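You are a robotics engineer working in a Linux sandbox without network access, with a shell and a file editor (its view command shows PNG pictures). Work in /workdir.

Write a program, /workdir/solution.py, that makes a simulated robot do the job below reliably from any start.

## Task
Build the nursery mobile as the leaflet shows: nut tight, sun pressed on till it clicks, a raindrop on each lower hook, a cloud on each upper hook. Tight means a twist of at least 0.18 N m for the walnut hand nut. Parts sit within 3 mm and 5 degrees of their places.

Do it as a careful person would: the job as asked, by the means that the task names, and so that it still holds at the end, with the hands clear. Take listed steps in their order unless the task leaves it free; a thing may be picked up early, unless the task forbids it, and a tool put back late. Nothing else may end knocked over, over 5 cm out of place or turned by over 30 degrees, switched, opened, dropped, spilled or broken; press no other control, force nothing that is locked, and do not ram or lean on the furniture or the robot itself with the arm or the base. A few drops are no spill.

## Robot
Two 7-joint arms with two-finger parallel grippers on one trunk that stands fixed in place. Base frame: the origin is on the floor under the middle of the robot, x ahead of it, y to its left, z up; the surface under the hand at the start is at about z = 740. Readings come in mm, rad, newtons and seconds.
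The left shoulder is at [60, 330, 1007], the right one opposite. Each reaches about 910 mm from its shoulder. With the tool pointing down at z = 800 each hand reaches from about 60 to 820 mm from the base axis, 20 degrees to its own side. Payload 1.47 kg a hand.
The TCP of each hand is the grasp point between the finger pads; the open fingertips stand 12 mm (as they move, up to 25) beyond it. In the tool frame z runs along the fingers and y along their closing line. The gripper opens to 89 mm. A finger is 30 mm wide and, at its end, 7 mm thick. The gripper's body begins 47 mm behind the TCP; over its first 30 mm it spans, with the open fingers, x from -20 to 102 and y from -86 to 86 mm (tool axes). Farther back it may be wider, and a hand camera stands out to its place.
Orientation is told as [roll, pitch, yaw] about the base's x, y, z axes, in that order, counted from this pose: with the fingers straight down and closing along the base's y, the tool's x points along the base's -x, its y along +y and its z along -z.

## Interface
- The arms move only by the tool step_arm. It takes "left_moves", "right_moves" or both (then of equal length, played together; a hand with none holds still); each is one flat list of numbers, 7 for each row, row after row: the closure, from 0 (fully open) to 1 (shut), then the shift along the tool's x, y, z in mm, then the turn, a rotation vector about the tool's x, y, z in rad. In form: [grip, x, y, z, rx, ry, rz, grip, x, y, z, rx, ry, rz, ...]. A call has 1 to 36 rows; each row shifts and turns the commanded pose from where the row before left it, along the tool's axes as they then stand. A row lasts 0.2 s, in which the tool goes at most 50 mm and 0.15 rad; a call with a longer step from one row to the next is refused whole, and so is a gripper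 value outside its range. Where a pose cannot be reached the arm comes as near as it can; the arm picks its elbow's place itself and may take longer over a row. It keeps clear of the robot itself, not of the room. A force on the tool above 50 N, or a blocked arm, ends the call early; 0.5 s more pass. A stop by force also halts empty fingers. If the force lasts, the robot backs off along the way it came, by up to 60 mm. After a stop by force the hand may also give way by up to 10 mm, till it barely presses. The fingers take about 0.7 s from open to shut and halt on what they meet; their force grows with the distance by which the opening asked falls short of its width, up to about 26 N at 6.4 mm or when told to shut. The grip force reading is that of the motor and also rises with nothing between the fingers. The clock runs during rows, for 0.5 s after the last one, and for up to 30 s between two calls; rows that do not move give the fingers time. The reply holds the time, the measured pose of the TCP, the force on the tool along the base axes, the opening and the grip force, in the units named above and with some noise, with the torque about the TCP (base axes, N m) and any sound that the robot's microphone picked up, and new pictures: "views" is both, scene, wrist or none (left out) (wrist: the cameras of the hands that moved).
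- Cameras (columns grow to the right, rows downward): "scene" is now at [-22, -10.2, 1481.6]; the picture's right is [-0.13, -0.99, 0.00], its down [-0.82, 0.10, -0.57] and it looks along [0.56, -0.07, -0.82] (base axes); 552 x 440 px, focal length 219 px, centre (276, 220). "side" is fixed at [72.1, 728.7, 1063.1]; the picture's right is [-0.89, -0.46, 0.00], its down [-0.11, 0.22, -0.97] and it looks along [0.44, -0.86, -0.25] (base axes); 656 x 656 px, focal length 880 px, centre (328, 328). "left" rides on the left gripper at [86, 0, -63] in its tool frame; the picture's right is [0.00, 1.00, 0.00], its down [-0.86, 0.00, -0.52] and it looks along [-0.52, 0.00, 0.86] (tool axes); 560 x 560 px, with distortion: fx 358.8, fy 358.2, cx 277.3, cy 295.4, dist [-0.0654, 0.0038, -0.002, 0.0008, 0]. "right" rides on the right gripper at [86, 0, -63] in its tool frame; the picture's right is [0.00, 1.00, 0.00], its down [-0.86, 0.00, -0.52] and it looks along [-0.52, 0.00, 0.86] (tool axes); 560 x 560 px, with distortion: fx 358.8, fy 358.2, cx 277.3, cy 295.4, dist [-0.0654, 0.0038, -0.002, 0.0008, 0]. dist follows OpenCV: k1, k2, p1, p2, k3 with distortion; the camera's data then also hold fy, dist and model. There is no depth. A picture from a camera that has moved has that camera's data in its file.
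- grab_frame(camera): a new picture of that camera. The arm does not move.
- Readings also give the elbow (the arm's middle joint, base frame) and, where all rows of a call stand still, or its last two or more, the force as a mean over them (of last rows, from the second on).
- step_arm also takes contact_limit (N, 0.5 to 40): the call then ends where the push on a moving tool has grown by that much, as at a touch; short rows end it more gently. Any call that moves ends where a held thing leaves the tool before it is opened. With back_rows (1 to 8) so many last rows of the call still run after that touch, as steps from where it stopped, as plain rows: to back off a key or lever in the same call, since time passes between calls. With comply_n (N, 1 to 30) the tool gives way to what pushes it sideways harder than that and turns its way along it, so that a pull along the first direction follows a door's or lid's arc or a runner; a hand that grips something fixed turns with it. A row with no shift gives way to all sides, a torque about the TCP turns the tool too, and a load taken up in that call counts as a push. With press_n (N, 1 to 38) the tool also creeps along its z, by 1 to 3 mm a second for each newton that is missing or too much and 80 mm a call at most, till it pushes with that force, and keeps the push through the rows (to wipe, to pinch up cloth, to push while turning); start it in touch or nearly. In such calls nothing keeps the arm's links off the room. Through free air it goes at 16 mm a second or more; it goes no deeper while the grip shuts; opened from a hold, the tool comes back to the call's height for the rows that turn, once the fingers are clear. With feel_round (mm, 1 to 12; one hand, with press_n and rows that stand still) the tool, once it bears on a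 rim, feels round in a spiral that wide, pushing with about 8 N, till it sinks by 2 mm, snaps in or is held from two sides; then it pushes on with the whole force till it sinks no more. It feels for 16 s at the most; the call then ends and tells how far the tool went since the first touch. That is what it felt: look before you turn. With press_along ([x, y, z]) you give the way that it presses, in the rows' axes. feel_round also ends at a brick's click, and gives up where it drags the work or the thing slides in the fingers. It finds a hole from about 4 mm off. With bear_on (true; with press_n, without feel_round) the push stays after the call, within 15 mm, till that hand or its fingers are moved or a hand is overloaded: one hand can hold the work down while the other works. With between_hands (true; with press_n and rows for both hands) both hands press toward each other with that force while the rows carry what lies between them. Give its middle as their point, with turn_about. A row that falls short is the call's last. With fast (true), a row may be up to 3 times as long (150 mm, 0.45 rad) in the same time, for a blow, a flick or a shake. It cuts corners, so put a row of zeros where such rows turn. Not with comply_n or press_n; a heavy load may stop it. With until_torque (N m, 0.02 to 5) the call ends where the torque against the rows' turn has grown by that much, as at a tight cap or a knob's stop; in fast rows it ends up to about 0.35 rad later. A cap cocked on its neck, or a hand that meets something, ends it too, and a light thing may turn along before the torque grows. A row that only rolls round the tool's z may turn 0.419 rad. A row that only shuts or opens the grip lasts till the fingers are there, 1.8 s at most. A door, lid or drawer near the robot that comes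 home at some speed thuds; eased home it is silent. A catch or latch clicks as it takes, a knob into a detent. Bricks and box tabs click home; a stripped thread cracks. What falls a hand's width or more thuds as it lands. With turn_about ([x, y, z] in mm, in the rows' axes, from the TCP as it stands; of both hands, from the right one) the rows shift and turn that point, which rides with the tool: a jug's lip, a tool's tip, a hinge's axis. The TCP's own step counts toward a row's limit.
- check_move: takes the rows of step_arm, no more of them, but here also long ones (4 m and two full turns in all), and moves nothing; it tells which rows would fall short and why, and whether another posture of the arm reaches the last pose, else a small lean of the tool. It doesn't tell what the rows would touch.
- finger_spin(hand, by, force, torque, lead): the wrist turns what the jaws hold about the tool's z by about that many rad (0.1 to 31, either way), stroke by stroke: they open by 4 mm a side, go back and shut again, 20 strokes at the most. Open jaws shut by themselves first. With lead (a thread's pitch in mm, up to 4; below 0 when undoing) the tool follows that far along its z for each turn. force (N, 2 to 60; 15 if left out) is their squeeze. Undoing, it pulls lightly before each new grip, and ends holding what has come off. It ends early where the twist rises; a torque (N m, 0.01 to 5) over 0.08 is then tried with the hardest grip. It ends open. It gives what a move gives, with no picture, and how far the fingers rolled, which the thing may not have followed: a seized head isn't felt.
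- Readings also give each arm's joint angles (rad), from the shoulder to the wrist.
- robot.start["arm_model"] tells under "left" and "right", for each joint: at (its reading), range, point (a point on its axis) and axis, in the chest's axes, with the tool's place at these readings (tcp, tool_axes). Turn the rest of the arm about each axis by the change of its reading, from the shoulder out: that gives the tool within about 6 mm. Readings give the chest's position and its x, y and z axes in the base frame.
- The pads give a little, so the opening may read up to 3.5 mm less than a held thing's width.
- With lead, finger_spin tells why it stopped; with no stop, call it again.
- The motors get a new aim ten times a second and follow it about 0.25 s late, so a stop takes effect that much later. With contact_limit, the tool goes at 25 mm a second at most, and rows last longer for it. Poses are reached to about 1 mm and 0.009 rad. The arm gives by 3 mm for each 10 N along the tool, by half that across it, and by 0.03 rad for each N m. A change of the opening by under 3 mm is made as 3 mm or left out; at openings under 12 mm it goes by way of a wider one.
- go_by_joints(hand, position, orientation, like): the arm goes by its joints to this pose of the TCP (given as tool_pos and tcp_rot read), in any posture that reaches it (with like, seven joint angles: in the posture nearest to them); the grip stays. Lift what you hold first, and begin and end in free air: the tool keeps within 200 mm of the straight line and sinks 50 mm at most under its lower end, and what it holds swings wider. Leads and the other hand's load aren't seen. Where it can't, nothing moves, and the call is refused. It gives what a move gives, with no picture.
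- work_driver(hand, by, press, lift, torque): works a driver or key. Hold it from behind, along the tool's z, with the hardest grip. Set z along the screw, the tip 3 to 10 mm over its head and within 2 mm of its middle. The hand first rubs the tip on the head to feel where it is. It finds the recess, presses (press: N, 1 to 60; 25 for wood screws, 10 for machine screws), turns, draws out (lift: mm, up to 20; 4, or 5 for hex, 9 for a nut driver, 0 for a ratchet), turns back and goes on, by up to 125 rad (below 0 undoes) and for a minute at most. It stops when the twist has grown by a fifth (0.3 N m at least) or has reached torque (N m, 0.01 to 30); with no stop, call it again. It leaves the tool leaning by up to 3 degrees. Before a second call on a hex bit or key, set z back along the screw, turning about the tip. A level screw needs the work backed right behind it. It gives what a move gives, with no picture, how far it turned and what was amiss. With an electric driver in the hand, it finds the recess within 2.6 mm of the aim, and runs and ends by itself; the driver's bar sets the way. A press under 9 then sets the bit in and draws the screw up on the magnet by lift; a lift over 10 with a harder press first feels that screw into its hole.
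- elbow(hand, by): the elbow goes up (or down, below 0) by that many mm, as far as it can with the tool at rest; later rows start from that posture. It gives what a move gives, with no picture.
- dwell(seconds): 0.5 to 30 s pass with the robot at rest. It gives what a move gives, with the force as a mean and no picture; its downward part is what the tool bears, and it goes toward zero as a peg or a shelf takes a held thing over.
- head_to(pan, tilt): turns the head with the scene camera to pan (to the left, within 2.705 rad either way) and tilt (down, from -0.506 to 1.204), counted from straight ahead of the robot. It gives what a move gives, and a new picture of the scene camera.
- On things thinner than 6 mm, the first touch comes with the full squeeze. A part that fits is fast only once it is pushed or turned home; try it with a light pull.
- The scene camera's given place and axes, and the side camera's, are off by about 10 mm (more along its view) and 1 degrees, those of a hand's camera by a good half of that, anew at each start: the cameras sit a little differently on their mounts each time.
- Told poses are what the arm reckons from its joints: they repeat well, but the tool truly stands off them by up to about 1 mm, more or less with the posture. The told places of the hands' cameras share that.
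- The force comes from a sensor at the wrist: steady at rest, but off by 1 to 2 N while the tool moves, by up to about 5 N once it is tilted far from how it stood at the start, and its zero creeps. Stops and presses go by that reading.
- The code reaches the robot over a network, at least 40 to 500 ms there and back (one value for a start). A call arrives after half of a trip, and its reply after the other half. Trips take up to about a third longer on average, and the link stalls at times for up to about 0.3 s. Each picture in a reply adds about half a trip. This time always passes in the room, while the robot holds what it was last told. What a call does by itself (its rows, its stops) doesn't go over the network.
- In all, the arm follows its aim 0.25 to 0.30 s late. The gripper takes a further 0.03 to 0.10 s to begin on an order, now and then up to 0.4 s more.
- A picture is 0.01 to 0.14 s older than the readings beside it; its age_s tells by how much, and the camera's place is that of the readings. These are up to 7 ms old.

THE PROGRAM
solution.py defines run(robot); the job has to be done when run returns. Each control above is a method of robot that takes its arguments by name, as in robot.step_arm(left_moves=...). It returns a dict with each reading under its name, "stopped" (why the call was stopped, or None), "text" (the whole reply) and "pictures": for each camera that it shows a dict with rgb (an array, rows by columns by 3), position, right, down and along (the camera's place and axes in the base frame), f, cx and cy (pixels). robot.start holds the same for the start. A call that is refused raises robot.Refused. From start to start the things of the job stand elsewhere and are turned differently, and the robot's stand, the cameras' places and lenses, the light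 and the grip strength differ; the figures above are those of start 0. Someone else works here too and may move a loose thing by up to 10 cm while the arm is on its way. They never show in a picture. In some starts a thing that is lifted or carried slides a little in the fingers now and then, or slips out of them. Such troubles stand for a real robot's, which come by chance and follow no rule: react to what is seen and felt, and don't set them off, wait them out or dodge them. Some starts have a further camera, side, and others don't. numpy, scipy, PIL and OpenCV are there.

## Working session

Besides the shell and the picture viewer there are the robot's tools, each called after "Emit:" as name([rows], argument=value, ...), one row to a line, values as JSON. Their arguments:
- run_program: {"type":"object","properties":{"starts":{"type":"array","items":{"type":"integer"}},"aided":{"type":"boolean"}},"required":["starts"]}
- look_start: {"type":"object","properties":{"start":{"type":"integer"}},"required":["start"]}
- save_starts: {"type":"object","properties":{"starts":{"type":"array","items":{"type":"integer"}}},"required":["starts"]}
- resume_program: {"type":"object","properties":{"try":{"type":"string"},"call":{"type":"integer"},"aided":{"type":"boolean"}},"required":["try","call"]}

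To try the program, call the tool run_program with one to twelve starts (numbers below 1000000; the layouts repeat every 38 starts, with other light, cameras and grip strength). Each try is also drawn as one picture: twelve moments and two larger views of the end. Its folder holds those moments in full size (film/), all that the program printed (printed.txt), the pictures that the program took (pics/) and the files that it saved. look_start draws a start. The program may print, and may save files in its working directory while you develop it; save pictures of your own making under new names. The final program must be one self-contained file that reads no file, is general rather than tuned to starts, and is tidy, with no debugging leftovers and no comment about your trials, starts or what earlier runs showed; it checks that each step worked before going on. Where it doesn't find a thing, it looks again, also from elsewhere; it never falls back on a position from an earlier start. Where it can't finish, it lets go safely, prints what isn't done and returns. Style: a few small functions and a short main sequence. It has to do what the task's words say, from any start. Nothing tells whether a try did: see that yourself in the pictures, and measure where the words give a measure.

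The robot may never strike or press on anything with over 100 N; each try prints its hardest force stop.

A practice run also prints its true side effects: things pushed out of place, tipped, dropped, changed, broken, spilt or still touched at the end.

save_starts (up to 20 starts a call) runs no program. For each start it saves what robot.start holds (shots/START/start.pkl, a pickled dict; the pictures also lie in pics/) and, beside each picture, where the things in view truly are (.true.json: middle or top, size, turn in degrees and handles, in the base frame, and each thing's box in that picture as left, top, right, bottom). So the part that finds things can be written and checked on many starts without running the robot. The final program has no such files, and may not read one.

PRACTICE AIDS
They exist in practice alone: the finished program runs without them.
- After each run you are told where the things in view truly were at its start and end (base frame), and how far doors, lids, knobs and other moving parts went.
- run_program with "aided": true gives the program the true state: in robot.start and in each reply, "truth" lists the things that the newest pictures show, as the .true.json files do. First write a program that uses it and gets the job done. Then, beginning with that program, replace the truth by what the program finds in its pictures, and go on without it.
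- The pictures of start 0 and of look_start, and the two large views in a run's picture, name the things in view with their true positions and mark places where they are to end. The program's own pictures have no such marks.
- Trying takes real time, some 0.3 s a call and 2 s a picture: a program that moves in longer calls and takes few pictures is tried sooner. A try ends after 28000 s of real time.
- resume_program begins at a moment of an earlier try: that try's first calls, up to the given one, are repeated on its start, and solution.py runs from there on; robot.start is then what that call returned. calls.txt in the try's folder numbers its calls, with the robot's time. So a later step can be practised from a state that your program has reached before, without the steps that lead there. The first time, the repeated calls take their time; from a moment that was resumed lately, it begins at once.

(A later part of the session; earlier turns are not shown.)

Emit:
run_program(starts=[52,57,58,45,42,0,39,41,43,59], aided=true)

```text
start 52: the program ran to its end; ended at 805 s after 375 calls; force stops 0; side effects: none; picture: runs/029_start52/film.png
truly, at the start (base frame, mm): mobile post middle [578.0, 199.0, 852.0], turned -91.0 degrees; teal felt ring middle [566.0, 340.0, 752.0], turned -91.0 degrees; large hook cross middle [385.0, 284.0, 756.0], turned -91.0 degrees; white spacer sleeve middle [564.0, 265.0, 769.0], turned -91.0 degrees; small hook cross middle [530.0, -110.0, 756.0], turned -91.0 degrees; red spacer ring middle [296.0, 151.0, 752.0], turned -91.0 degrees; blue felt raindrop middle [455.0, -198.0, 779.0], turned -90.0 degrees; white felt cloud middle [416.0, -109.0, 774.0], turned -67.0 degrees; blue felt raindrop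 middle [343.0, 135.0, 779.0], turned 65.0 degrees; white felt cloud middle [410.0, -245.0, 767.0], turned -18.0 degrees; blue felt raindrop middle [289.0, -157.0, 779.0], turned -75.0 degrees; white felt cloud middle [288.0, -50.0, 774.0], turned -27.0 degrees; blue felt raindrop middle [342.0, -135.0, 779.0], turned 117.0 degrees; white felt cloud middle [523.0, -251.0, 748.0], turned -18.0 degrees; walnut hand nut middle [323.0, 57.0, 754.0], turned 105.0 degrees; yellow felt sun middle [587.0, -21.0, 762.0], turned -91.0 degrees
truly, at the end (base frame, mm): mobile post middle [460.0, 92.0, 854.0], turned -92.0 degrees; teal felt ring middle [462.0, 91.0, 848.0], turned 88.0 degrees; large hook cross middle [385.0, 284.0, 756.0], turned -91.0 degrees; white spacer sleeve middle [564.0, 265.0, 769.0], turned -91.0 degrees; small hook cross middle [530.0, -110.0, 756.0], turned -91.0 degrees; red spacer ring middle [296.0, 151.0, 752.0], turned -91.0 degrees; blue felt raindrop middle [455.0, -198.0, 779.0], turned -90.0 degrees; white felt cloud middle [416.0, -109.0, 774.0], turned -67.0 degrees; blue felt raindrop middle [365.0, -55.0, 779.0], turned 0.0 degrees; white felt cloud middle [410.0, -245.0, 767.0], turned -18.0 degrees; blue felt raindrop middle [289.0, -157.0, 779.0], turned -75.0 degrees; white felt cloud middle [288.0, -50.0, 774.0], turned -27.0 degrees; blue felt raindrop middle [342.0, -135.0, 779.0], turned 117.0 degrees; white felt cloud middle [523.0, -251.0, 748.0], turned -18.0 degrees; walnut hand nut middle [323.0, 57.0, 754.0], turned 105.0 degrees; yellow felt sun middle [587.0, -21.0, 762.0], turned -91.0 degrees
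stack: the teal ring did not stay in its place
stack: no teal ring is to be seen
stack: no teal ring is to be seen
Not finished, because no teal ring is to be seen. Not in place: teal ring, large cross, sleeve, small cross, red ring, nut, sun, raindrop, cloud, raindrop, cloud, raindrop, cloud, raindrop, cloud.

start 57: the program ran to its end; ended at 1503 s after 602 calls; force stops 0; side effects: none; picture: runs/029_start57/film.png
truly, at the start (base frame, mm): mobile post middle [628.0, 149.0, 852.0], turned -91.0 degrees; teal felt ring middle [616.0, 290.0, 752.0], turned -91.0 degrees; large hook cross middle [415.0, 328.0, 756.0], turned 178.0 degrees; white spacer sleeve middle [553.0, 265.0, 769.0], turned -77.0 degrees; small hook cross middle [580.0, -160.0, 756.0], turned -91.0 degrees; red spacer ring middle [595.0, 212.0, 752.0], turned -55.0 degrees; blue felt raindrop middle [359.0, 12.0, 779.0], turned -130.0 degrees; white felt cloud middle [549.0, -58.0, 774.0], turned -27.0 degrees; blue felt raindrop middle [410.0, -144.0, 779.0], turned -174.0 degrees; white felt cloud middle [373.0, -275.0, 770.0], turned -136.0 degrees; blue felt raindrop middle [357.0, -130.0, 779.0], turned -144.0 degrees; white felt cloud middle [520.0, -296.0, 751.0], turned 140.0 degrees; blue felt raindrop middle [473.0, -122.0, 779.0], turned -123.0 degrees; white felt cloud middle [432.0, -300.0, 751.0], turned 154.0 degrees; walnut hand nut middle [395.0, 61.0, 754.0], turned 102.0 degrees; yellow felt sun middle [637.0, -71.0, 762.0], turned -91.0 degrees
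truly, at the end (base frame, mm): mobile post middle [513.0, 39.0, 854.0], turned -91.0 degrees; teal felt ring middle [513.0, 38.0, 776.0], turned 38.0 degrees; large hook cross middle [513.0, 39.0, 858.0], turned 89.0 degrees; white spacer sleeve middle [512.0, 39.0, 885.0], turned -91.0 degrees; small hook cross middle [513.0, 39.0, 915.0], turned 179.0 degrees; red spacer ring middle [512.0, 39.0, 926.0], turned -32.0 degrees; blue felt raindrop middle [514.0, 118.0, 825.0], turned -1.0 degrees; white felt cloud middle [551.0, -61.0, 774.0], turned -27.0 degrees; blue felt raindrop middle [433.0, 40.0, 825.0], turned -91.0 degrees; white felt cloud middle [378.0, -279.0, 768.0], turned -146.0 degrees; blue felt raindrop middle [432.0, -54.0, 757.0], turned -121.0 degrees; white felt cloud middle [518.0, -294.0, 751.0], turned 141.0 degrees; blue felt raindrop middle [593.0, 37.0, 825.0], turned 89.0 degrees; white felt cloud middle [432.0, -300.0, 751.0], turned 154.0 degrees; walnut hand nut middle [513.0, 39.0, 938.0], turned 150.0 degrees; yellow felt sun middle [513.0, 39.0, 964.0], turned 141.0 degrees
stack: the left hand was held up
stack: the left hand was held up
tighten: the nut is stuck before its seat
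tighten: the nut is stuck before its seat
tighten: the nut is stuck before its seat
hang: the raindrop is not in the hand
hang: there is no room to take the raindrop
hang: there is no room to take the raindrop
hang: the cloud is not in the hand
CAPPED

start 58: the program ran to its end; ended at 1491 s after 664 calls; force stops 0; side effects: none; picture: runs/029_start58/film.png
truly, at the start (base frame, mm): mobile post middle [728.0, 149.0, 852.0], turned -91.0 degrees; teal felt ring middle [716.0, 290.0, 752.0], turned -91.0 degrees; large hook cross middle [535.0, 234.0, 756.0], turned -91.0 degrees; white spacer sleeve middle [671.0, 223.0, 769.0], turned -81.0 degrees; small hook cross middle [680.0, -160.0, 756.0], turned -91.0 degrees; red spacer ring middle [512.0, 85.0, 752.0], turned 152.0 degrees; blue felt raindrop middle [443.0, -39.0, 779.0], turned -91.0 degrees; white felt cloud middle [507.0, -16.0, 774.0], turned -76.0 degrees; blue felt raindrop middle [450.0, 101.0, 779.0], turned -83.0 degrees; white felt cloud middle [514.0, -178.0, 774.0], turned 174.0 degrees; blue felt raindrop middle [579.0, -113.0, 779.0], turned 103.0 degrees; white felt cloud middle [503.0, -128.0, 774.0], turned 28.0 degrees; blue felt raindrop middle [459.0, -300.0, 748.0], turned -11.0 degrees; white felt cloud middle [589.0, -228.0, 774.0], turned -52.0 degrees; walnut hand nut middle [441.0, -102.0, 754.0], turned -147.0 degrees; yellow felt sun middle [728.0, 51.0, 762.0], turned 96.0 degrees
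truly, at the end (base frame, mm): mobile post middle [620.0, 45.0, 854.0], turned -95.0 degrees; teal felt ring middle [619.0, 45.0, 776.0], turned 92.0 degrees; large hook cross middle [620.0, 45.0, 858.0], turned -96.0 degrees; white spacer sleeve middle [619.0, 45.0, 885.0], turned -108.0 degrees; small hook cross middle [619.0, 45.0, 915.0], turned -96.0 degrees; red spacer ring middle [620.0, 45.0, 926.0], turned -78.0 degrees; blue felt raindrop middle [446.0, -38.0, 779.0], turned -91.0 degrees; white felt cloud middle [665.0, 82.0, 887.0], turned -51.0 degrees; blue felt raindrop middle [612.0, -35.0, 825.0], turned 174.0 degrees; white felt cloud middle [656.0, 0.0, 887.0], turned -141.0 degrees; blue felt raindrop middle [541.0, 53.0, 825.0], turned -96.0 degrees; white felt cloud middle [583.0, 90.0, 887.0], turned 39.0 degrees; blue felt raindrop middle [628.0, 124.0, 825.0], turned 172.0 degrees; white felt cloud middle [574.0, 8.0, 887.0], turned -51.0 degrees; walnut hand nut middle [620.0, 45.0, 938.0], turned -151.0 degrees; yellow felt sun middle [620.0, 45.0, 964.0], turned 143.0 degrees
tighten: the nut is stuck before its seat
tighten: the nut is stuck before its seat
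tighten: the nut is stuck before its seat
hang: the right hand was held up
hang: there is no room to take the raindrop
hang: there is no room to take the raindrop
hang: there is no room to take the raindrop

start 45: the program ran to its end; ended at 1295 s after 657 calls; force stops 0; side effects: mb drop0 is still touched; picture: runs/029_start45/film.png
truly, at the start (base frame, mm): mobile post middle [528.0, 49.0, 852.0], turned -91.0 degrees; teal felt ring middle [516.0, 189.0, 752.0], turned -91.0 degrees; large hook cross middle [335.0, 134.0, 756.0], turned -91.0 degrees; white spacer sleeve middle [514.0, 114.0, 769.0], turned -91.0 degrees; small hook cross middle [480.0, -260.0, 756.0], turned -91.0 degrees; red spacer ring middle [235.0, 2.0, 752.0], turned -169.0 degrees; blue felt raindrop middle [291.0, -119.0, 779.0], turned 47.0 degrees; white felt cloud middle [425.0, -385.0, 767.0], turned 130.0 degrees; blue felt raindrop middle [243.0, -112.0, 779.0], turned 80.0 degrees; white felt cloud middle [255.0, -388.0, 767.0], turned -7.0 degrees; blue felt raindrop middle [301.0, -27.0, 779.0], turned -8.0 degrees; white felt cloud middle [365.0, -182.0, 774.0], turned 30.0 degrees; blue felt raindrop middle [296.0, -271.0, 779.0], turned -122.0 degrees; white felt cloud middle [328.0, -350.0, 774.0], turned -13.0 degrees; walnut hand nut middle [285.0, -203.0, 754.0], turned -39.0 degrees; yellow felt sun middle [513.0, -160.0, 762.0], turned -6.0 degrees
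truly, at the end (base frame, mm): mobile post middle [413.0, -63.0, 854.0], turned -94.0 degrees; teal felt ring middle [413.0, -63.0, 776.0], turned 106.0 degrees; large hook cross middle [413.0, -63.0, 858.0], turned -94.0 degrees; white spacer sleeve middle [413.0, -63.0, 885.0], turned -96.0 degrees; small hook cross middle [413.0, -63.0, 915.0], turned -94.0 degrees; red spacer ring middle [413.0, -63.0, 926.0], turned 157.0 degrees; blue felt raindrop middle [310.0, -331.0, 1212.0], turned -71.0 degrees; white felt cloud middle [425.0, -385.0, 767.0], turned 130.0 degrees; blue felt raindrop middle [492.0, -68.0, 825.0], turned 87.0 degrees; white felt cloud middle [255.0, -388.0, 767.0], turned -7.0 degrees; blue felt raindrop middle [418.0, 16.0, 825.0], turned -4.0 degrees; white felt cloud middle [366.0, -184.0, 774.0], turned 30.0 degrees; blue felt raindrop middle [332.0, -58.0, 825.0], turned 86.0 degrees; white felt cloud middle [329.0, -352.0, 774.0], turned -13.0 degrees; walnut hand nut middle [413.0, -63.0, 938.0], turned 95.0 degrees; yellow felt sun middle [413.0, -63.0, 964.0], turned -150.0 degrees
stack: the right hand was held up
stack: the right hand was held up
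tighten: the nut is stuck before its seat
tighten: the nut is stuck before its seat
tighten: the nut is stuck before its seat
press_sun: the sun did not click
hang: the raindrop is not in the hand
hang: the raindrop is not in the hand
hang: no free way for the left arm
hang: no free way for the left arm
hang: no free way for the left arm
hang: no free way for the left arm

start 42: the program ran to its end; ended at 1354 s after 596 calls; force stops 0; side effects: none; picture: runs/029_start42/film.png
truly, at the start (base frame, mm): mobile post middle [578.0, 99.0, 852.0], turned -91.0 degrees; teal felt ring middle [566.0, 240.0, 752.0], turned -91.0 degrees; large hook cross middle [385.0, 184.0, 756.0], turned -91.0 degrees; white spacer sleeve middle [642.0, 231.0, 769.0], turned -113.0 degrees; small hook cross middle [530.0, -210.0, 756.0], turned -91.0 degrees; red spacer ring middle [288.0, -44.0, 752.0], turned -100.0 degrees; blue felt raindrop middle [444.0, -135.0, 779.0], turned 21.0 degrees; white felt cloud middle [344.0, -75.0, 774.0], turned -122.0 degrees; blue felt raindrop middle [360.0, -344.0, 772.0], turned -171.0 degrees; white felt cloud middle [376.0, -211.0, 774.0], turned 93.0 degrees; blue felt raindrop middle [277.0, -164.0, 779.0], turned -56.0 degrees; white felt cloud middle [304.0, -344.0, 767.0], turned -147.0 degrees; blue felt raindrop middle [394.0, -118.0, 779.0], turned 101.0 degrees; white felt cloud middle [285.0, -250.0, 774.0], turned -132.0 degrees; walnut hand nut middle [463.0, -315.0, 752.0], turned 38.0 degrees; yellow felt sun middle [587.0, -121.0, 762.0], turned -91.0 degrees
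truly, at the end (base frame, mm): mobile post middle [462.0, -12.0, 854.0], turned -96.0 degrees; teal felt ring middle [462.0, -12.0, 776.0], turned -71.0 degrees; large hook cross middle [461.0, -11.0, 858.0], turned -96.0 degrees; white spacer sleeve middle [462.0, -11.0, 885.0], turned -73.0 degrees; small hook cross middle [461.0, -12.0, 915.0], turned -96.0 degrees; red spacer ring middle [461.0, -12.0, 926.0], turned -128.0 degrees; blue felt raindrop middle [541.0, -19.0, 825.0], turned -96.0 degrees; white felt cloud middle [498.0, -57.0, 887.0], turned -141.0 degrees; blue felt raindrop middle [454.0, -90.0, 825.0], turned 174.0 degrees; white felt cloud middle [416.0, -48.0, 887.0], turned 129.0 degrees; blue felt raindrop middle [469.0, 68.0, 825.0], turned -6.0 degrees; white felt cloud middle [425.0, 34.0, 887.0], turned 39.0 degrees; blue felt raindrop middle [382.0, -3.0, 825.0], turned 84.0 degrees; white felt cloud middle [507.0, 25.0, 887.0], turned 130.0 degrees; walnut hand nut middle [462.0, -12.0, 938.0], turned 105.0 degrees; yellow felt sun middle [462.0, -12.0, 964.0], turned 143.0 degrees
tighten: the nut is stuck before its seat
tighten: the nut is stuck before its seat
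tighten: the nut is stuck before its seat

start 0: the program ran to its end; ended at 1443 s after 658 calls; force stops 0; side effects: none; picture: runs/029_start0/film.png
truly, at the start (base frame, mm): mobile post middle [578.0, 99.0, 852.0], turned -91.0 degrees; teal felt ring middle [566.0, 240.0, 752.0], turned -91.0 degrees; large hook cross middle [385.0, 184.0, 756.0], turned -91.0 degrees; white spacer sleeve middle [340.0, 24.0, 769.0], turned 79.0 degrees; small hook cross middle [530.0, -210.0, 756.0], turned -91.0 degrees; red spacer ring middle [282.0, 45.0, 752.0], turned -136.0 degrees; blue felt raindrop middle [348.0, -89.0, 779.0], turned 128.0 degrees; white felt cloud middle [356.0, -166.0, 774.0], turned -91.0 degrees; blue felt raindrop middle [468.0, -357.0, 750.0], turned 177.0 degrees; white felt cloud middle [380.0, -257.0, 774.0], turned -91.0 degrees; blue felt raindrop middle [445.0, -245.0, 779.0], turned -19.0 degrees; white felt cloud middle [329.0, -21.0, 774.0], turned -9.0 degrees; blue felt raindrop middle [341.0, -345.0, 772.0], turned 81.0 degrees; white felt cloud middle [478.0, -104.0, 774.0], turned 171.0 degrees; walnut hand nut middle [405.0, -108.0, 754.0], turned 173.0 degrees; yellow felt sun middle [587.0, -121.0, 762.0], turned -91.0 degrees
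truly, at the end (base frame, mm): mobile post middle [462.0, -10.0, 854.0], turned -91.0 degrees; teal felt ring middle [461.0, -10.0, 776.0], turned -70.0 degrees; large hook cross middle [461.0, -10.0, 858.0], turned -91.0 degrees; white spacer sleeve middle [461.0, -10.0, 885.0], turned 123.0 degrees; small hook cross middle [461.0, -10.0, 915.0], turned 178.0 degrees; red spacer ring middle [461.0, -10.0, 926.0], turned -112.0 degrees; blue felt raindrop middle [396.0, -102.0, 755.0], turned 67.0 degrees; white felt cloud middle [420.0, -49.0, 887.0], turned 134.0 degrees; blue felt raindrop middle [463.0, 70.0, 825.0], turned 179.0 degrees; white felt cloud middle [421.0, 33.0, 887.0], turned -137.0 degrees; blue felt raindrop middle [541.0, -12.0, 825.0], turned 88.0 degrees; white felt cloud middle [504.0, 30.0, 887.0], turned -47.0 degrees; blue felt raindrop middle [382.0, -8.0, 825.0], turned -91.0 degrees; white felt cloud middle [501.0, -52.0, 887.0], turned -136.0 degrees; walnut hand nut middle [462.0, -10.0, 938.0], turned -141.0 degrees; yellow felt sun middle [462.0, -10.0, 964.0], turned 143.0 degrees
make_room: the raindrop is not in the hand
stack: the red ring is not in the hand
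hang: the raindrop is not in the hand
hang: there is no room to take the raindrop
hang: there is no room to take the raindrop
hang: there is no room to take the raindrop

start 39: the program ran to its end; ended at 1322 s after 689 calls; force stops 0; side effects: none; picture: runs/029_start39/film.png
truly, at the start (base frame, mm): mobile post middle [528.0, 149.0, 852.0], turned -91.0 degrees; teal felt ring middle [516.0, 290.0, 752.0], turned -91.0 degrees; large hook cross middle [335.0, 234.0, 756.0], turned -91.0 degrees; white spacer sleeve middle [484.0, 214.0, 769.0], turned -1.0 degrees; small hook cross middle [480.0, -160.0, 756.0], turned -91.0 degrees; red spacer ring middle [298.0, 86.0, 752.0], turned -116.0 degrees; blue felt raindrop middle [371.0, -294.0, 772.0], turned -53.0 degrees; white felt cloud middle [449.0, -279.0, 771.0], turned -108.0 degrees; blue felt raindrop middle [289.0, -283.0, 772.0], turned 56.0 degrees; white felt cloud middle [368.0, -142.0, 774.0], turned -63.0 degrees; blue felt raindrop middle [261.0, -166.0, 779.0], turned -174.0 degrees; white felt cloud middle [294.0, -25.0, 774.0], turned -121.0 degrees; blue felt raindrop middle [222.0, -289.0, 772.0], turned -75.0 degrees; white felt cloud middle [369.0, -75.0, 774.0], turned 176.0 degrees; walnut hand nut middle [231.0, -67.0, 754.0], turned 43.0 degrees; yellow felt sun middle [537.0, -71.0, 762.0], turned -91.0 degrees
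truly, at the end (base frame, mm): mobile post middle [412.0, 40.0, 854.0], turned -92.0 degrees; teal felt ring middle [412.0, 40.0, 776.0], turned -48.0 degrees; large hook cross middle [412.0, 41.0, 858.0], turned -92.0 degrees; white spacer sleeve middle [412.0, 40.0, 885.0], turned -24.0 degrees; small hook cross middle [412.0, 41.0, 915.0], turned -2.0 degrees; red spacer ring middle [411.0, 40.0, 926.0], turned 25.0 degrees; blue felt raindrop middle [415.0, 121.0, 825.0], turned -2.0 degrees; white felt cloud middle [372.0, 83.0, 887.0], turned -137.0 degrees; blue felt raindrop middle [332.0, 43.0, 825.0], turned 88.0 degrees; white felt cloud middle [455.0, 79.0, 887.0], turned -46.0 degrees; blue felt raindrop middle [492.0, 37.0, 825.0], turned -92.0 degrees; white felt cloud middle [451.0, -1.0, 887.0], turned 46.0 degrees; blue felt raindrop middle [409.0, -39.0, 825.0], turned 178.0 degrees; white felt cloud middle [369.0, 2.0, 887.0], turned -47.0 degrees; walnut hand nut middle [412.0, 40.0, 938.0], turned -2.0 degrees; yellow felt sun middle [412.0, 40.0, 964.0], turned 140.0 degrees
stack: the left hand was held up
stack: the left hand was held up
stack: the large cross is not where it was
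hang: the raindrop is not in the hand
hang: the cloud is not in the hand

start 41: the program ran to its end; ended at 1501 s after 817 calls; force stops 0; side effects: mb drop1 is still touched; picture: runs/029_start41/film.png
truly, at the start (base frame, mm): mobile post middle [578.0, 199.0, 852.0], turned -91.0 degrees; teal felt ring middle [566.0, 339.0, 752.0], turned -91.0 degrees; large hook cross middle [385.0, 284.0, 756.0], turned -91.0 degrees; white spacer sleeve middle [526.0, 267.0, 769.0], turned -57.0 degrees; small hook cross middle [530.0, -110.0, 756.0], turned -91.0 degrees; red spacer ring middle [420.0, -99.0, 752.0], turned -21.0 degrees; blue felt raindrop middle [493.0, -13.0, 779.0], turned -108.0 degrees; white felt cloud middle [352.0, 96.0, 774.0], turned -52.0 degrees; blue felt raindrop middle [415.0, -244.0, 772.0], turned 123.0 degrees; white felt cloud middle [354.0, -154.0, 774.0], turned -91.0 degrees; blue felt raindrop middle [473.0, -226.0, 772.0], turned 72.0 degrees; white felt cloud middle [397.0, -24.0, 774.0], turned 12.0 degrees; blue felt raindrop middle [288.0, -244.0, 772.0], turned -129.0 degrees; white felt cloud middle [353.0, -88.0, 774.0], turned 138.0 degrees; walnut hand nut middle [289.0, -80.0, 754.0], turned 169.0 degrees; yellow felt sun middle [564.0, 63.0, 762.0], turned 97.0 degrees
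truly, at the end (base frame, mm): mobile post middle [463.0, 89.0, 854.0], turned -90.0 degrees; teal felt ring middle [462.0, 89.0, 776.0], turned 126.0 degrees; large hook cross middle [463.0, 89.0, 858.0], turned -90.0 degrees; white spacer sleeve middle [463.0, 89.0, 885.0], turned -82.0 degrees; small hook cross middle [463.0, 89.0, 915.0], turned -91.0 degrees; red spacer ring middle [463.0, 89.0, 926.0], turned -19.0 degrees; blue felt raindrop middle [464.0, 168.0, 825.0], turned 180.0 degrees; white felt cloud middle [354.0, 94.0, 774.0], turned -52.0 degrees; blue felt raindrop middle [375.0, 90.0, 842.0], turned -90.0 degrees; white felt cloud middle [356.0, -156.0, 774.0], turned -91.0 degrees; blue felt raindrop middle [473.0, -226.0, 772.0], turned 72.0 degrees; white felt cloud middle [399.0, -26.0, 774.0], turned 12.0 degrees; blue felt raindrop middle [288.0, -244.0, 772.0], turned -129.0 degrees; white felt cloud middle [355.0, -90.0, 774.0], turned 138.0 degrees; walnut hand nut middle [463.0, 89.0, 938.0], turned 147.0 degrees; yellow felt sun middle [463.0, 89.0, 964.0], turned -112.0 degrees
stack: the left hand was held up
tighten: no free way for the right arm
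tighten: the nut is stuck before its seat
tighten: the nut is stuck before its seat
stack: the sun does not go in
stack: the sun does not go in
CAPPED

start 43: the program ran to its end; ended at 1291 s after 610 calls; force stops 0; side effects: none; picture: runs/029_start43/film.png
truly, at the start (base frame, mm): mobile post middle [528.0, 149.0, 852.0], turned -91.0 degrees; teal felt ring middle [516.0, 290.0, 752.0], turned -91.0 degrees; large hook cross middle [335.0, 234.0, 756.0], turned -91.0 degrees; white spacer sleeve middle [597.0, 278.0, 769.0], turned -29.0 degrees; small hook cross middle [480.0, -160.0, 756.0], turned -91.0 degrees; red spacer ring middle [229.0, 54.0, 752.0], turned 92.0 degrees; blue felt raindrop middle [298.0, 69.0, 779.0], turned -112.0 degrees; white felt cloud middle [378.0, -146.0, 774.0], turned 27.0 degrees; blue felt raindrop middle [300.0, 8.0, 779.0], turned -46.0 degrees; white felt cloud middle [248.0, -84.0, 774.0], turned -15.0 degrees; blue felt raindrop middle [290.0, -273.0, 772.0], turned 109.0 degrees; white felt cloud middle [257.0, -205.0, 774.0], turned 111.0 degrees; blue felt raindrop middle [415.0, -253.0, 779.0], turned 8.0 degrees; white felt cloud middle [337.0, -216.0, 774.0], turned 153.0 degrees; walnut hand nut middle [310.0, -47.0, 754.0], turned -134.0 degrees; yellow felt sun middle [537.0, -71.0, 762.0], turned -91.0 degrees
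truly, at the end (base frame, mm): mobile post middle [413.0, 39.0, 854.0], turned -94.0 degrees; teal felt ring middle [412.0, 39.0, 776.0], turned -10.0 degrees; large hook cross middle [413.0, 39.0, 858.0], turned -94.0 degrees; white spacer sleeve middle [412.0, 39.0, 885.0], turned 19.0 degrees; small hook cross middle [412.0, 39.0, 915.0], turned -95.0 degrees; red spacer ring middle [412.0, 39.0, 926.0], turned 110.0 degrees; blue felt raindrop middle [419.0, 118.0, 825.0], turned -4.0 degrees; white felt cloud middle [450.0, -6.0, 887.0], turned 41.0 degrees; blue felt raindrop middle [406.0, -41.0, 825.0], turned 176.0 degrees; white felt cloud middle [374.0, 83.0, 887.0], turned 40.0 degrees; blue felt raindrop middle [334.0, 45.0, 825.0], turned -94.0 degrees; white felt cloud middle [457.0, 77.0, 887.0], turned 130.0 degrees; blue felt raindrop middle [493.0, 33.0, 825.0], turned -95.0 degrees; white felt cloud middle [368.0, 2.0, 887.0], turned -49.0 degrees; walnut hand nut middle [413.0, 39.0, 938.0], turned 64.0 degrees; yellow felt sun middle [413.0, 39.0, 964.0], turned 142.0 degrees
tighten: the nut is stuck before its seat
tighten: the nut is stuck before its seat
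tighten: the nut is stuck before its seat

start 59: the program ran to its end; ended at 1483 s after 751 calls; force stops 0; side effects: none; picture: runs/029_start59/film.png
truly, at the start (base frame, mm): mobile post middle [528.0, 149.0, 852.0], turned -91.0 degrees; teal felt ring middle [498.0, 249.0, 752.0], turned 95.0 degrees; large hook cross middle [335.0, 234.0, 756.0], turned -91.0 degrees; white spacer sleeve middle [589.0, 272.0, 769.0], turned 83.0 degrees; small hook cross middle [480.0, -160.0, 756.0], turned -91.0 degrees; red spacer ring middle [308.0, 66.0, 752.0], turned 79.0 degrees; blue felt raindrop middle [236.0, 83.0, 779.0], turned -45.0 degrees; white felt cloud middle [259.0, -162.0, 774.0], turned 79.0 degrees; blue felt raindrop middle [408.0, -60.0, 779.0], turned 171.0 degrees; white felt cloud middle [283.0, -249.0, 774.0], turned 71.0 degrees; blue felt raindrop middle [293.0, -29.0, 779.0], turned -122.0 degrees; white felt cloud middle [332.0, -176.0, 774.0], turned -159.0 degrees; blue felt raindrop middle [395.0, -178.0, 779.0], turned -156.0 degrees; white felt cloud middle [445.0, -258.0, 774.0], turned -123.0 degrees; walnut hand nut middle [233.0, -6.0, 754.0], turned 130.0 degrees; yellow felt sun middle [537.0, -71.0, 762.0], turned -91.0 degrees
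truly, at the end (base frame, mm): mobile post middle [413.0, 39.0, 854.0], turned -93.0 degrees; teal felt ring middle [412.0, 40.0, 776.0], turned 137.0 degrees; large hook cross middle [412.0, 39.0, 858.0], turned -92.0 degrees; white spacer sleeve middle [412.0, 39.0, 885.0], turned -69.0 degrees; small hook cross middle [412.0, 39.0, 915.0], turned 177.0 degrees; red spacer ring middle [412.0, 39.0, 926.0], turned 47.0 degrees; blue felt raindrop middle [409.0, -41.0, 825.0], turned 178.0 degrees; white felt cloud middle [456.0, 78.0, 887.0], turned 132.0 degrees; blue felt raindrop middle [492.0, 36.0, 825.0], turned -92.0 degrees; white felt cloud middle [373.0, 83.0, 887.0], turned -138.0 degrees; blue felt raindrop middle [416.0, 119.0, 825.0], turned -2.0 degrees; white felt cloud middle [452.0, -4.0, 887.0], turned -138.0 degrees; blue felt raindrop middle [333.0, 42.0, 825.0], turned -92.0 degrees; white felt cloud middle [369.0, 1.0, 887.0], turned -48.0 degrees; walnut hand nut middle [413.0, 39.0, 938.0], turned 126.0 degrees; yellow felt sun middle [413.0, 39.0, 964.0], turned 143.0 degrees
stack: the left hand was held up
tighten: the nut is stuck before its seat
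tighten: the nut is stuck before its seat
tighten: the nut is stuck before its seat
stack: the sun does not go in
```

```bash
cd /workdir; cp -r src /tmp/src_029; grep -h "=== END\|CAPPED" runs/029*/notes.txt | tr '\n' ';'; echo; for s in 42 0 43; do echo "-- $s"; awk '/STEP.*tighten/{p=1} /STEP.*stack sun/{p=0} p' runs/029_start$s/notes.txt | grep -v "^[0-9]* [0-9]*s    \|POSTURE\|identify" | cut -c1-250 | head -14; done
```

```text
658 1442s === END cpu 232;689 1322s === END cpu 63;818 1501s === CAPPED cpu 50;596 1354s === END cpu 44;610 1291s === END cpu 40;657 1295s === END cpu 57;375 805s === END cpu 98;603 1502s === CAPPED cpu 165;664 1490s === END cpu 119;751 1483s === END cpu 53;
-- 42
320 621s === STEP 12 tighten
326 636s steady left [504.  34.5 798.5] [-5.3 9.3 25.7]
332 647s track nut 0.60 [459.4 -6.9 937.9] [-0.5 0.4 -0.3 0. -0.  0. ]
334 715s spin [458.4 -7.5 962.4] time: 714.8 [fingers rolled: 18.5]
335 777s spin [458.1 -7.5 959.5] time: 777.0 [fingers rolled: 15.708]
336 812s STOP finger_spin the twist at the wrist rose to the torque asked for
336 812s spin [458.6 -7.5 960.7] time: 812.3 [fingers rolled: 3.7 stopped: the twist at the wrist rose to the torque asked for]
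340 823s TROUBLE the nut is stuck before its seat
364 869s steady left [503.8 35.7 798.5] [-5.1 8.6 25.7]
370 879s track nut 0.59 [461.2 -9.3 930.7] [ 1.8 -2.4 -3.7 0. -0.  0. ]
372 896s STOP finger_spin the twist at the wrist rose to the torque asked for
372 896s spin [460.8 -9.2 960.9] time: 895.5 [fingers rolled: 0.279 stopped: the twist at the wrist rose to the torque asked for]
376 906s TROUBLE the nut is stuck before its seat
400 951s steady left [505.7 33. 798.3] [-7.6 9.8 26.7]
-- 0
368 682s === STEP 12 tighten
374 696s steady left [503.9 34.8 799.1] [-5.2 8.7 25.9]
380 706s track nut 0.56 [459.8 -7.3 938.4] [ 0.3 0.6 0.2 0. -0.  0. ]
382 772s spin [460.1 -7.6 962.3] time: 772.1 [fingers rolled: 18.5]
383 832s spin [458.3 -7.5 959.9] time: 832.3 [fingers rolled: 15.708]
384 866s STOP finger_spin the twist at the wrist rose to the torque asked for
384 866s spin [457.8 -7. 959.4] time: 866.1 [fingers rolled: 3.613 stopped: the twist at the wrist rose to the torque asked for]
-- 43
337 597s === STEP 12 tighten
343 611s steady left [455.4 85.3 799.4] [-6.2 6.9 26.7]
349 622s track nut 0.58 [409.6 41.7 937.9] [-0.2 -0.3 -0.3 0. -0.  0. ]
351 690s spin [410.  41.9 960.6] time: 689.9 [fingers rolled: 18.326]
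352 752s spin [409.2 41. 960.5] time: 751.5 [fingers rolled: 15.708]
353 786s STOP finger_spin the twist at the wrist rose to the torque asked for
353 786s spin [410.7 41. 960.1] time: 785.5 [fingers rolled: 3.718 stopped: the twist at the wrist rose to the torque asked for]
357 796s TROUBLE the nut is stuck before its seat
381 839s steady left [454.2 83.8 799.4] [-7.  7.1 26.3]
387 849s track nut 0.57 [411.7 39.5 930.4] [ 2.1 -2.2 -3.4 0. -0.  0. ]
389 865s STOP finger_spin the twist at the wrist rose to the torque asked for
389 865s spin [411.8 39.5 960.9] time: 865.2 [fingers rolled: 0.122 stopped: the twist at the wrist rose to the torque asked for]
393 876s TROUBLE the nut is stuck before its seat
417 918s steady left [456.4 82.2 799.4] [-7.3 7. 26.2]
```

```bash
cd /workdir; ls; wc -l src/*.py
```

```text
__pycache__
ba0.py
build.py
cal0.pkl
cal0.py
cal1.py
cal2.py
cal2_cam.pkl
cal2_tool.pkl
cams.pkl
collect.py
dev.py
ed.py
fake.py
hdr.py
kin0.py
lay.py
lib0.py
mont.py
mounts.pkl
off.py
p1.py
pics
r1.py
r2.py
r3.py
r4.py
r5.py
r6.py
rec_000_hold.pkl
rec_000_learn.pkl
rect.py
runs
shots
show.py
solution.py
src
start0
t1.py
t10.py
t11.py
t12.py
t13.py
t14.py
t15.py
t16.py
t17.py
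t18.py
t2.py
t3.py
t4.py
t5.py
t5s.sh
t6.py
t7.py
t8.py
t9.py
truth.py
v
vis0.py
x
  147 src/10_geometry.py
  167 src/20_camera.py
  166 src/30_shapes.py
   79 src/35_find.py
  116 src/40_arm.py
  204 src/50_plan.py
  174 src/60_look.py
  175 src/70_handle.py
  201 src/80_steps.py
 1429 total
```

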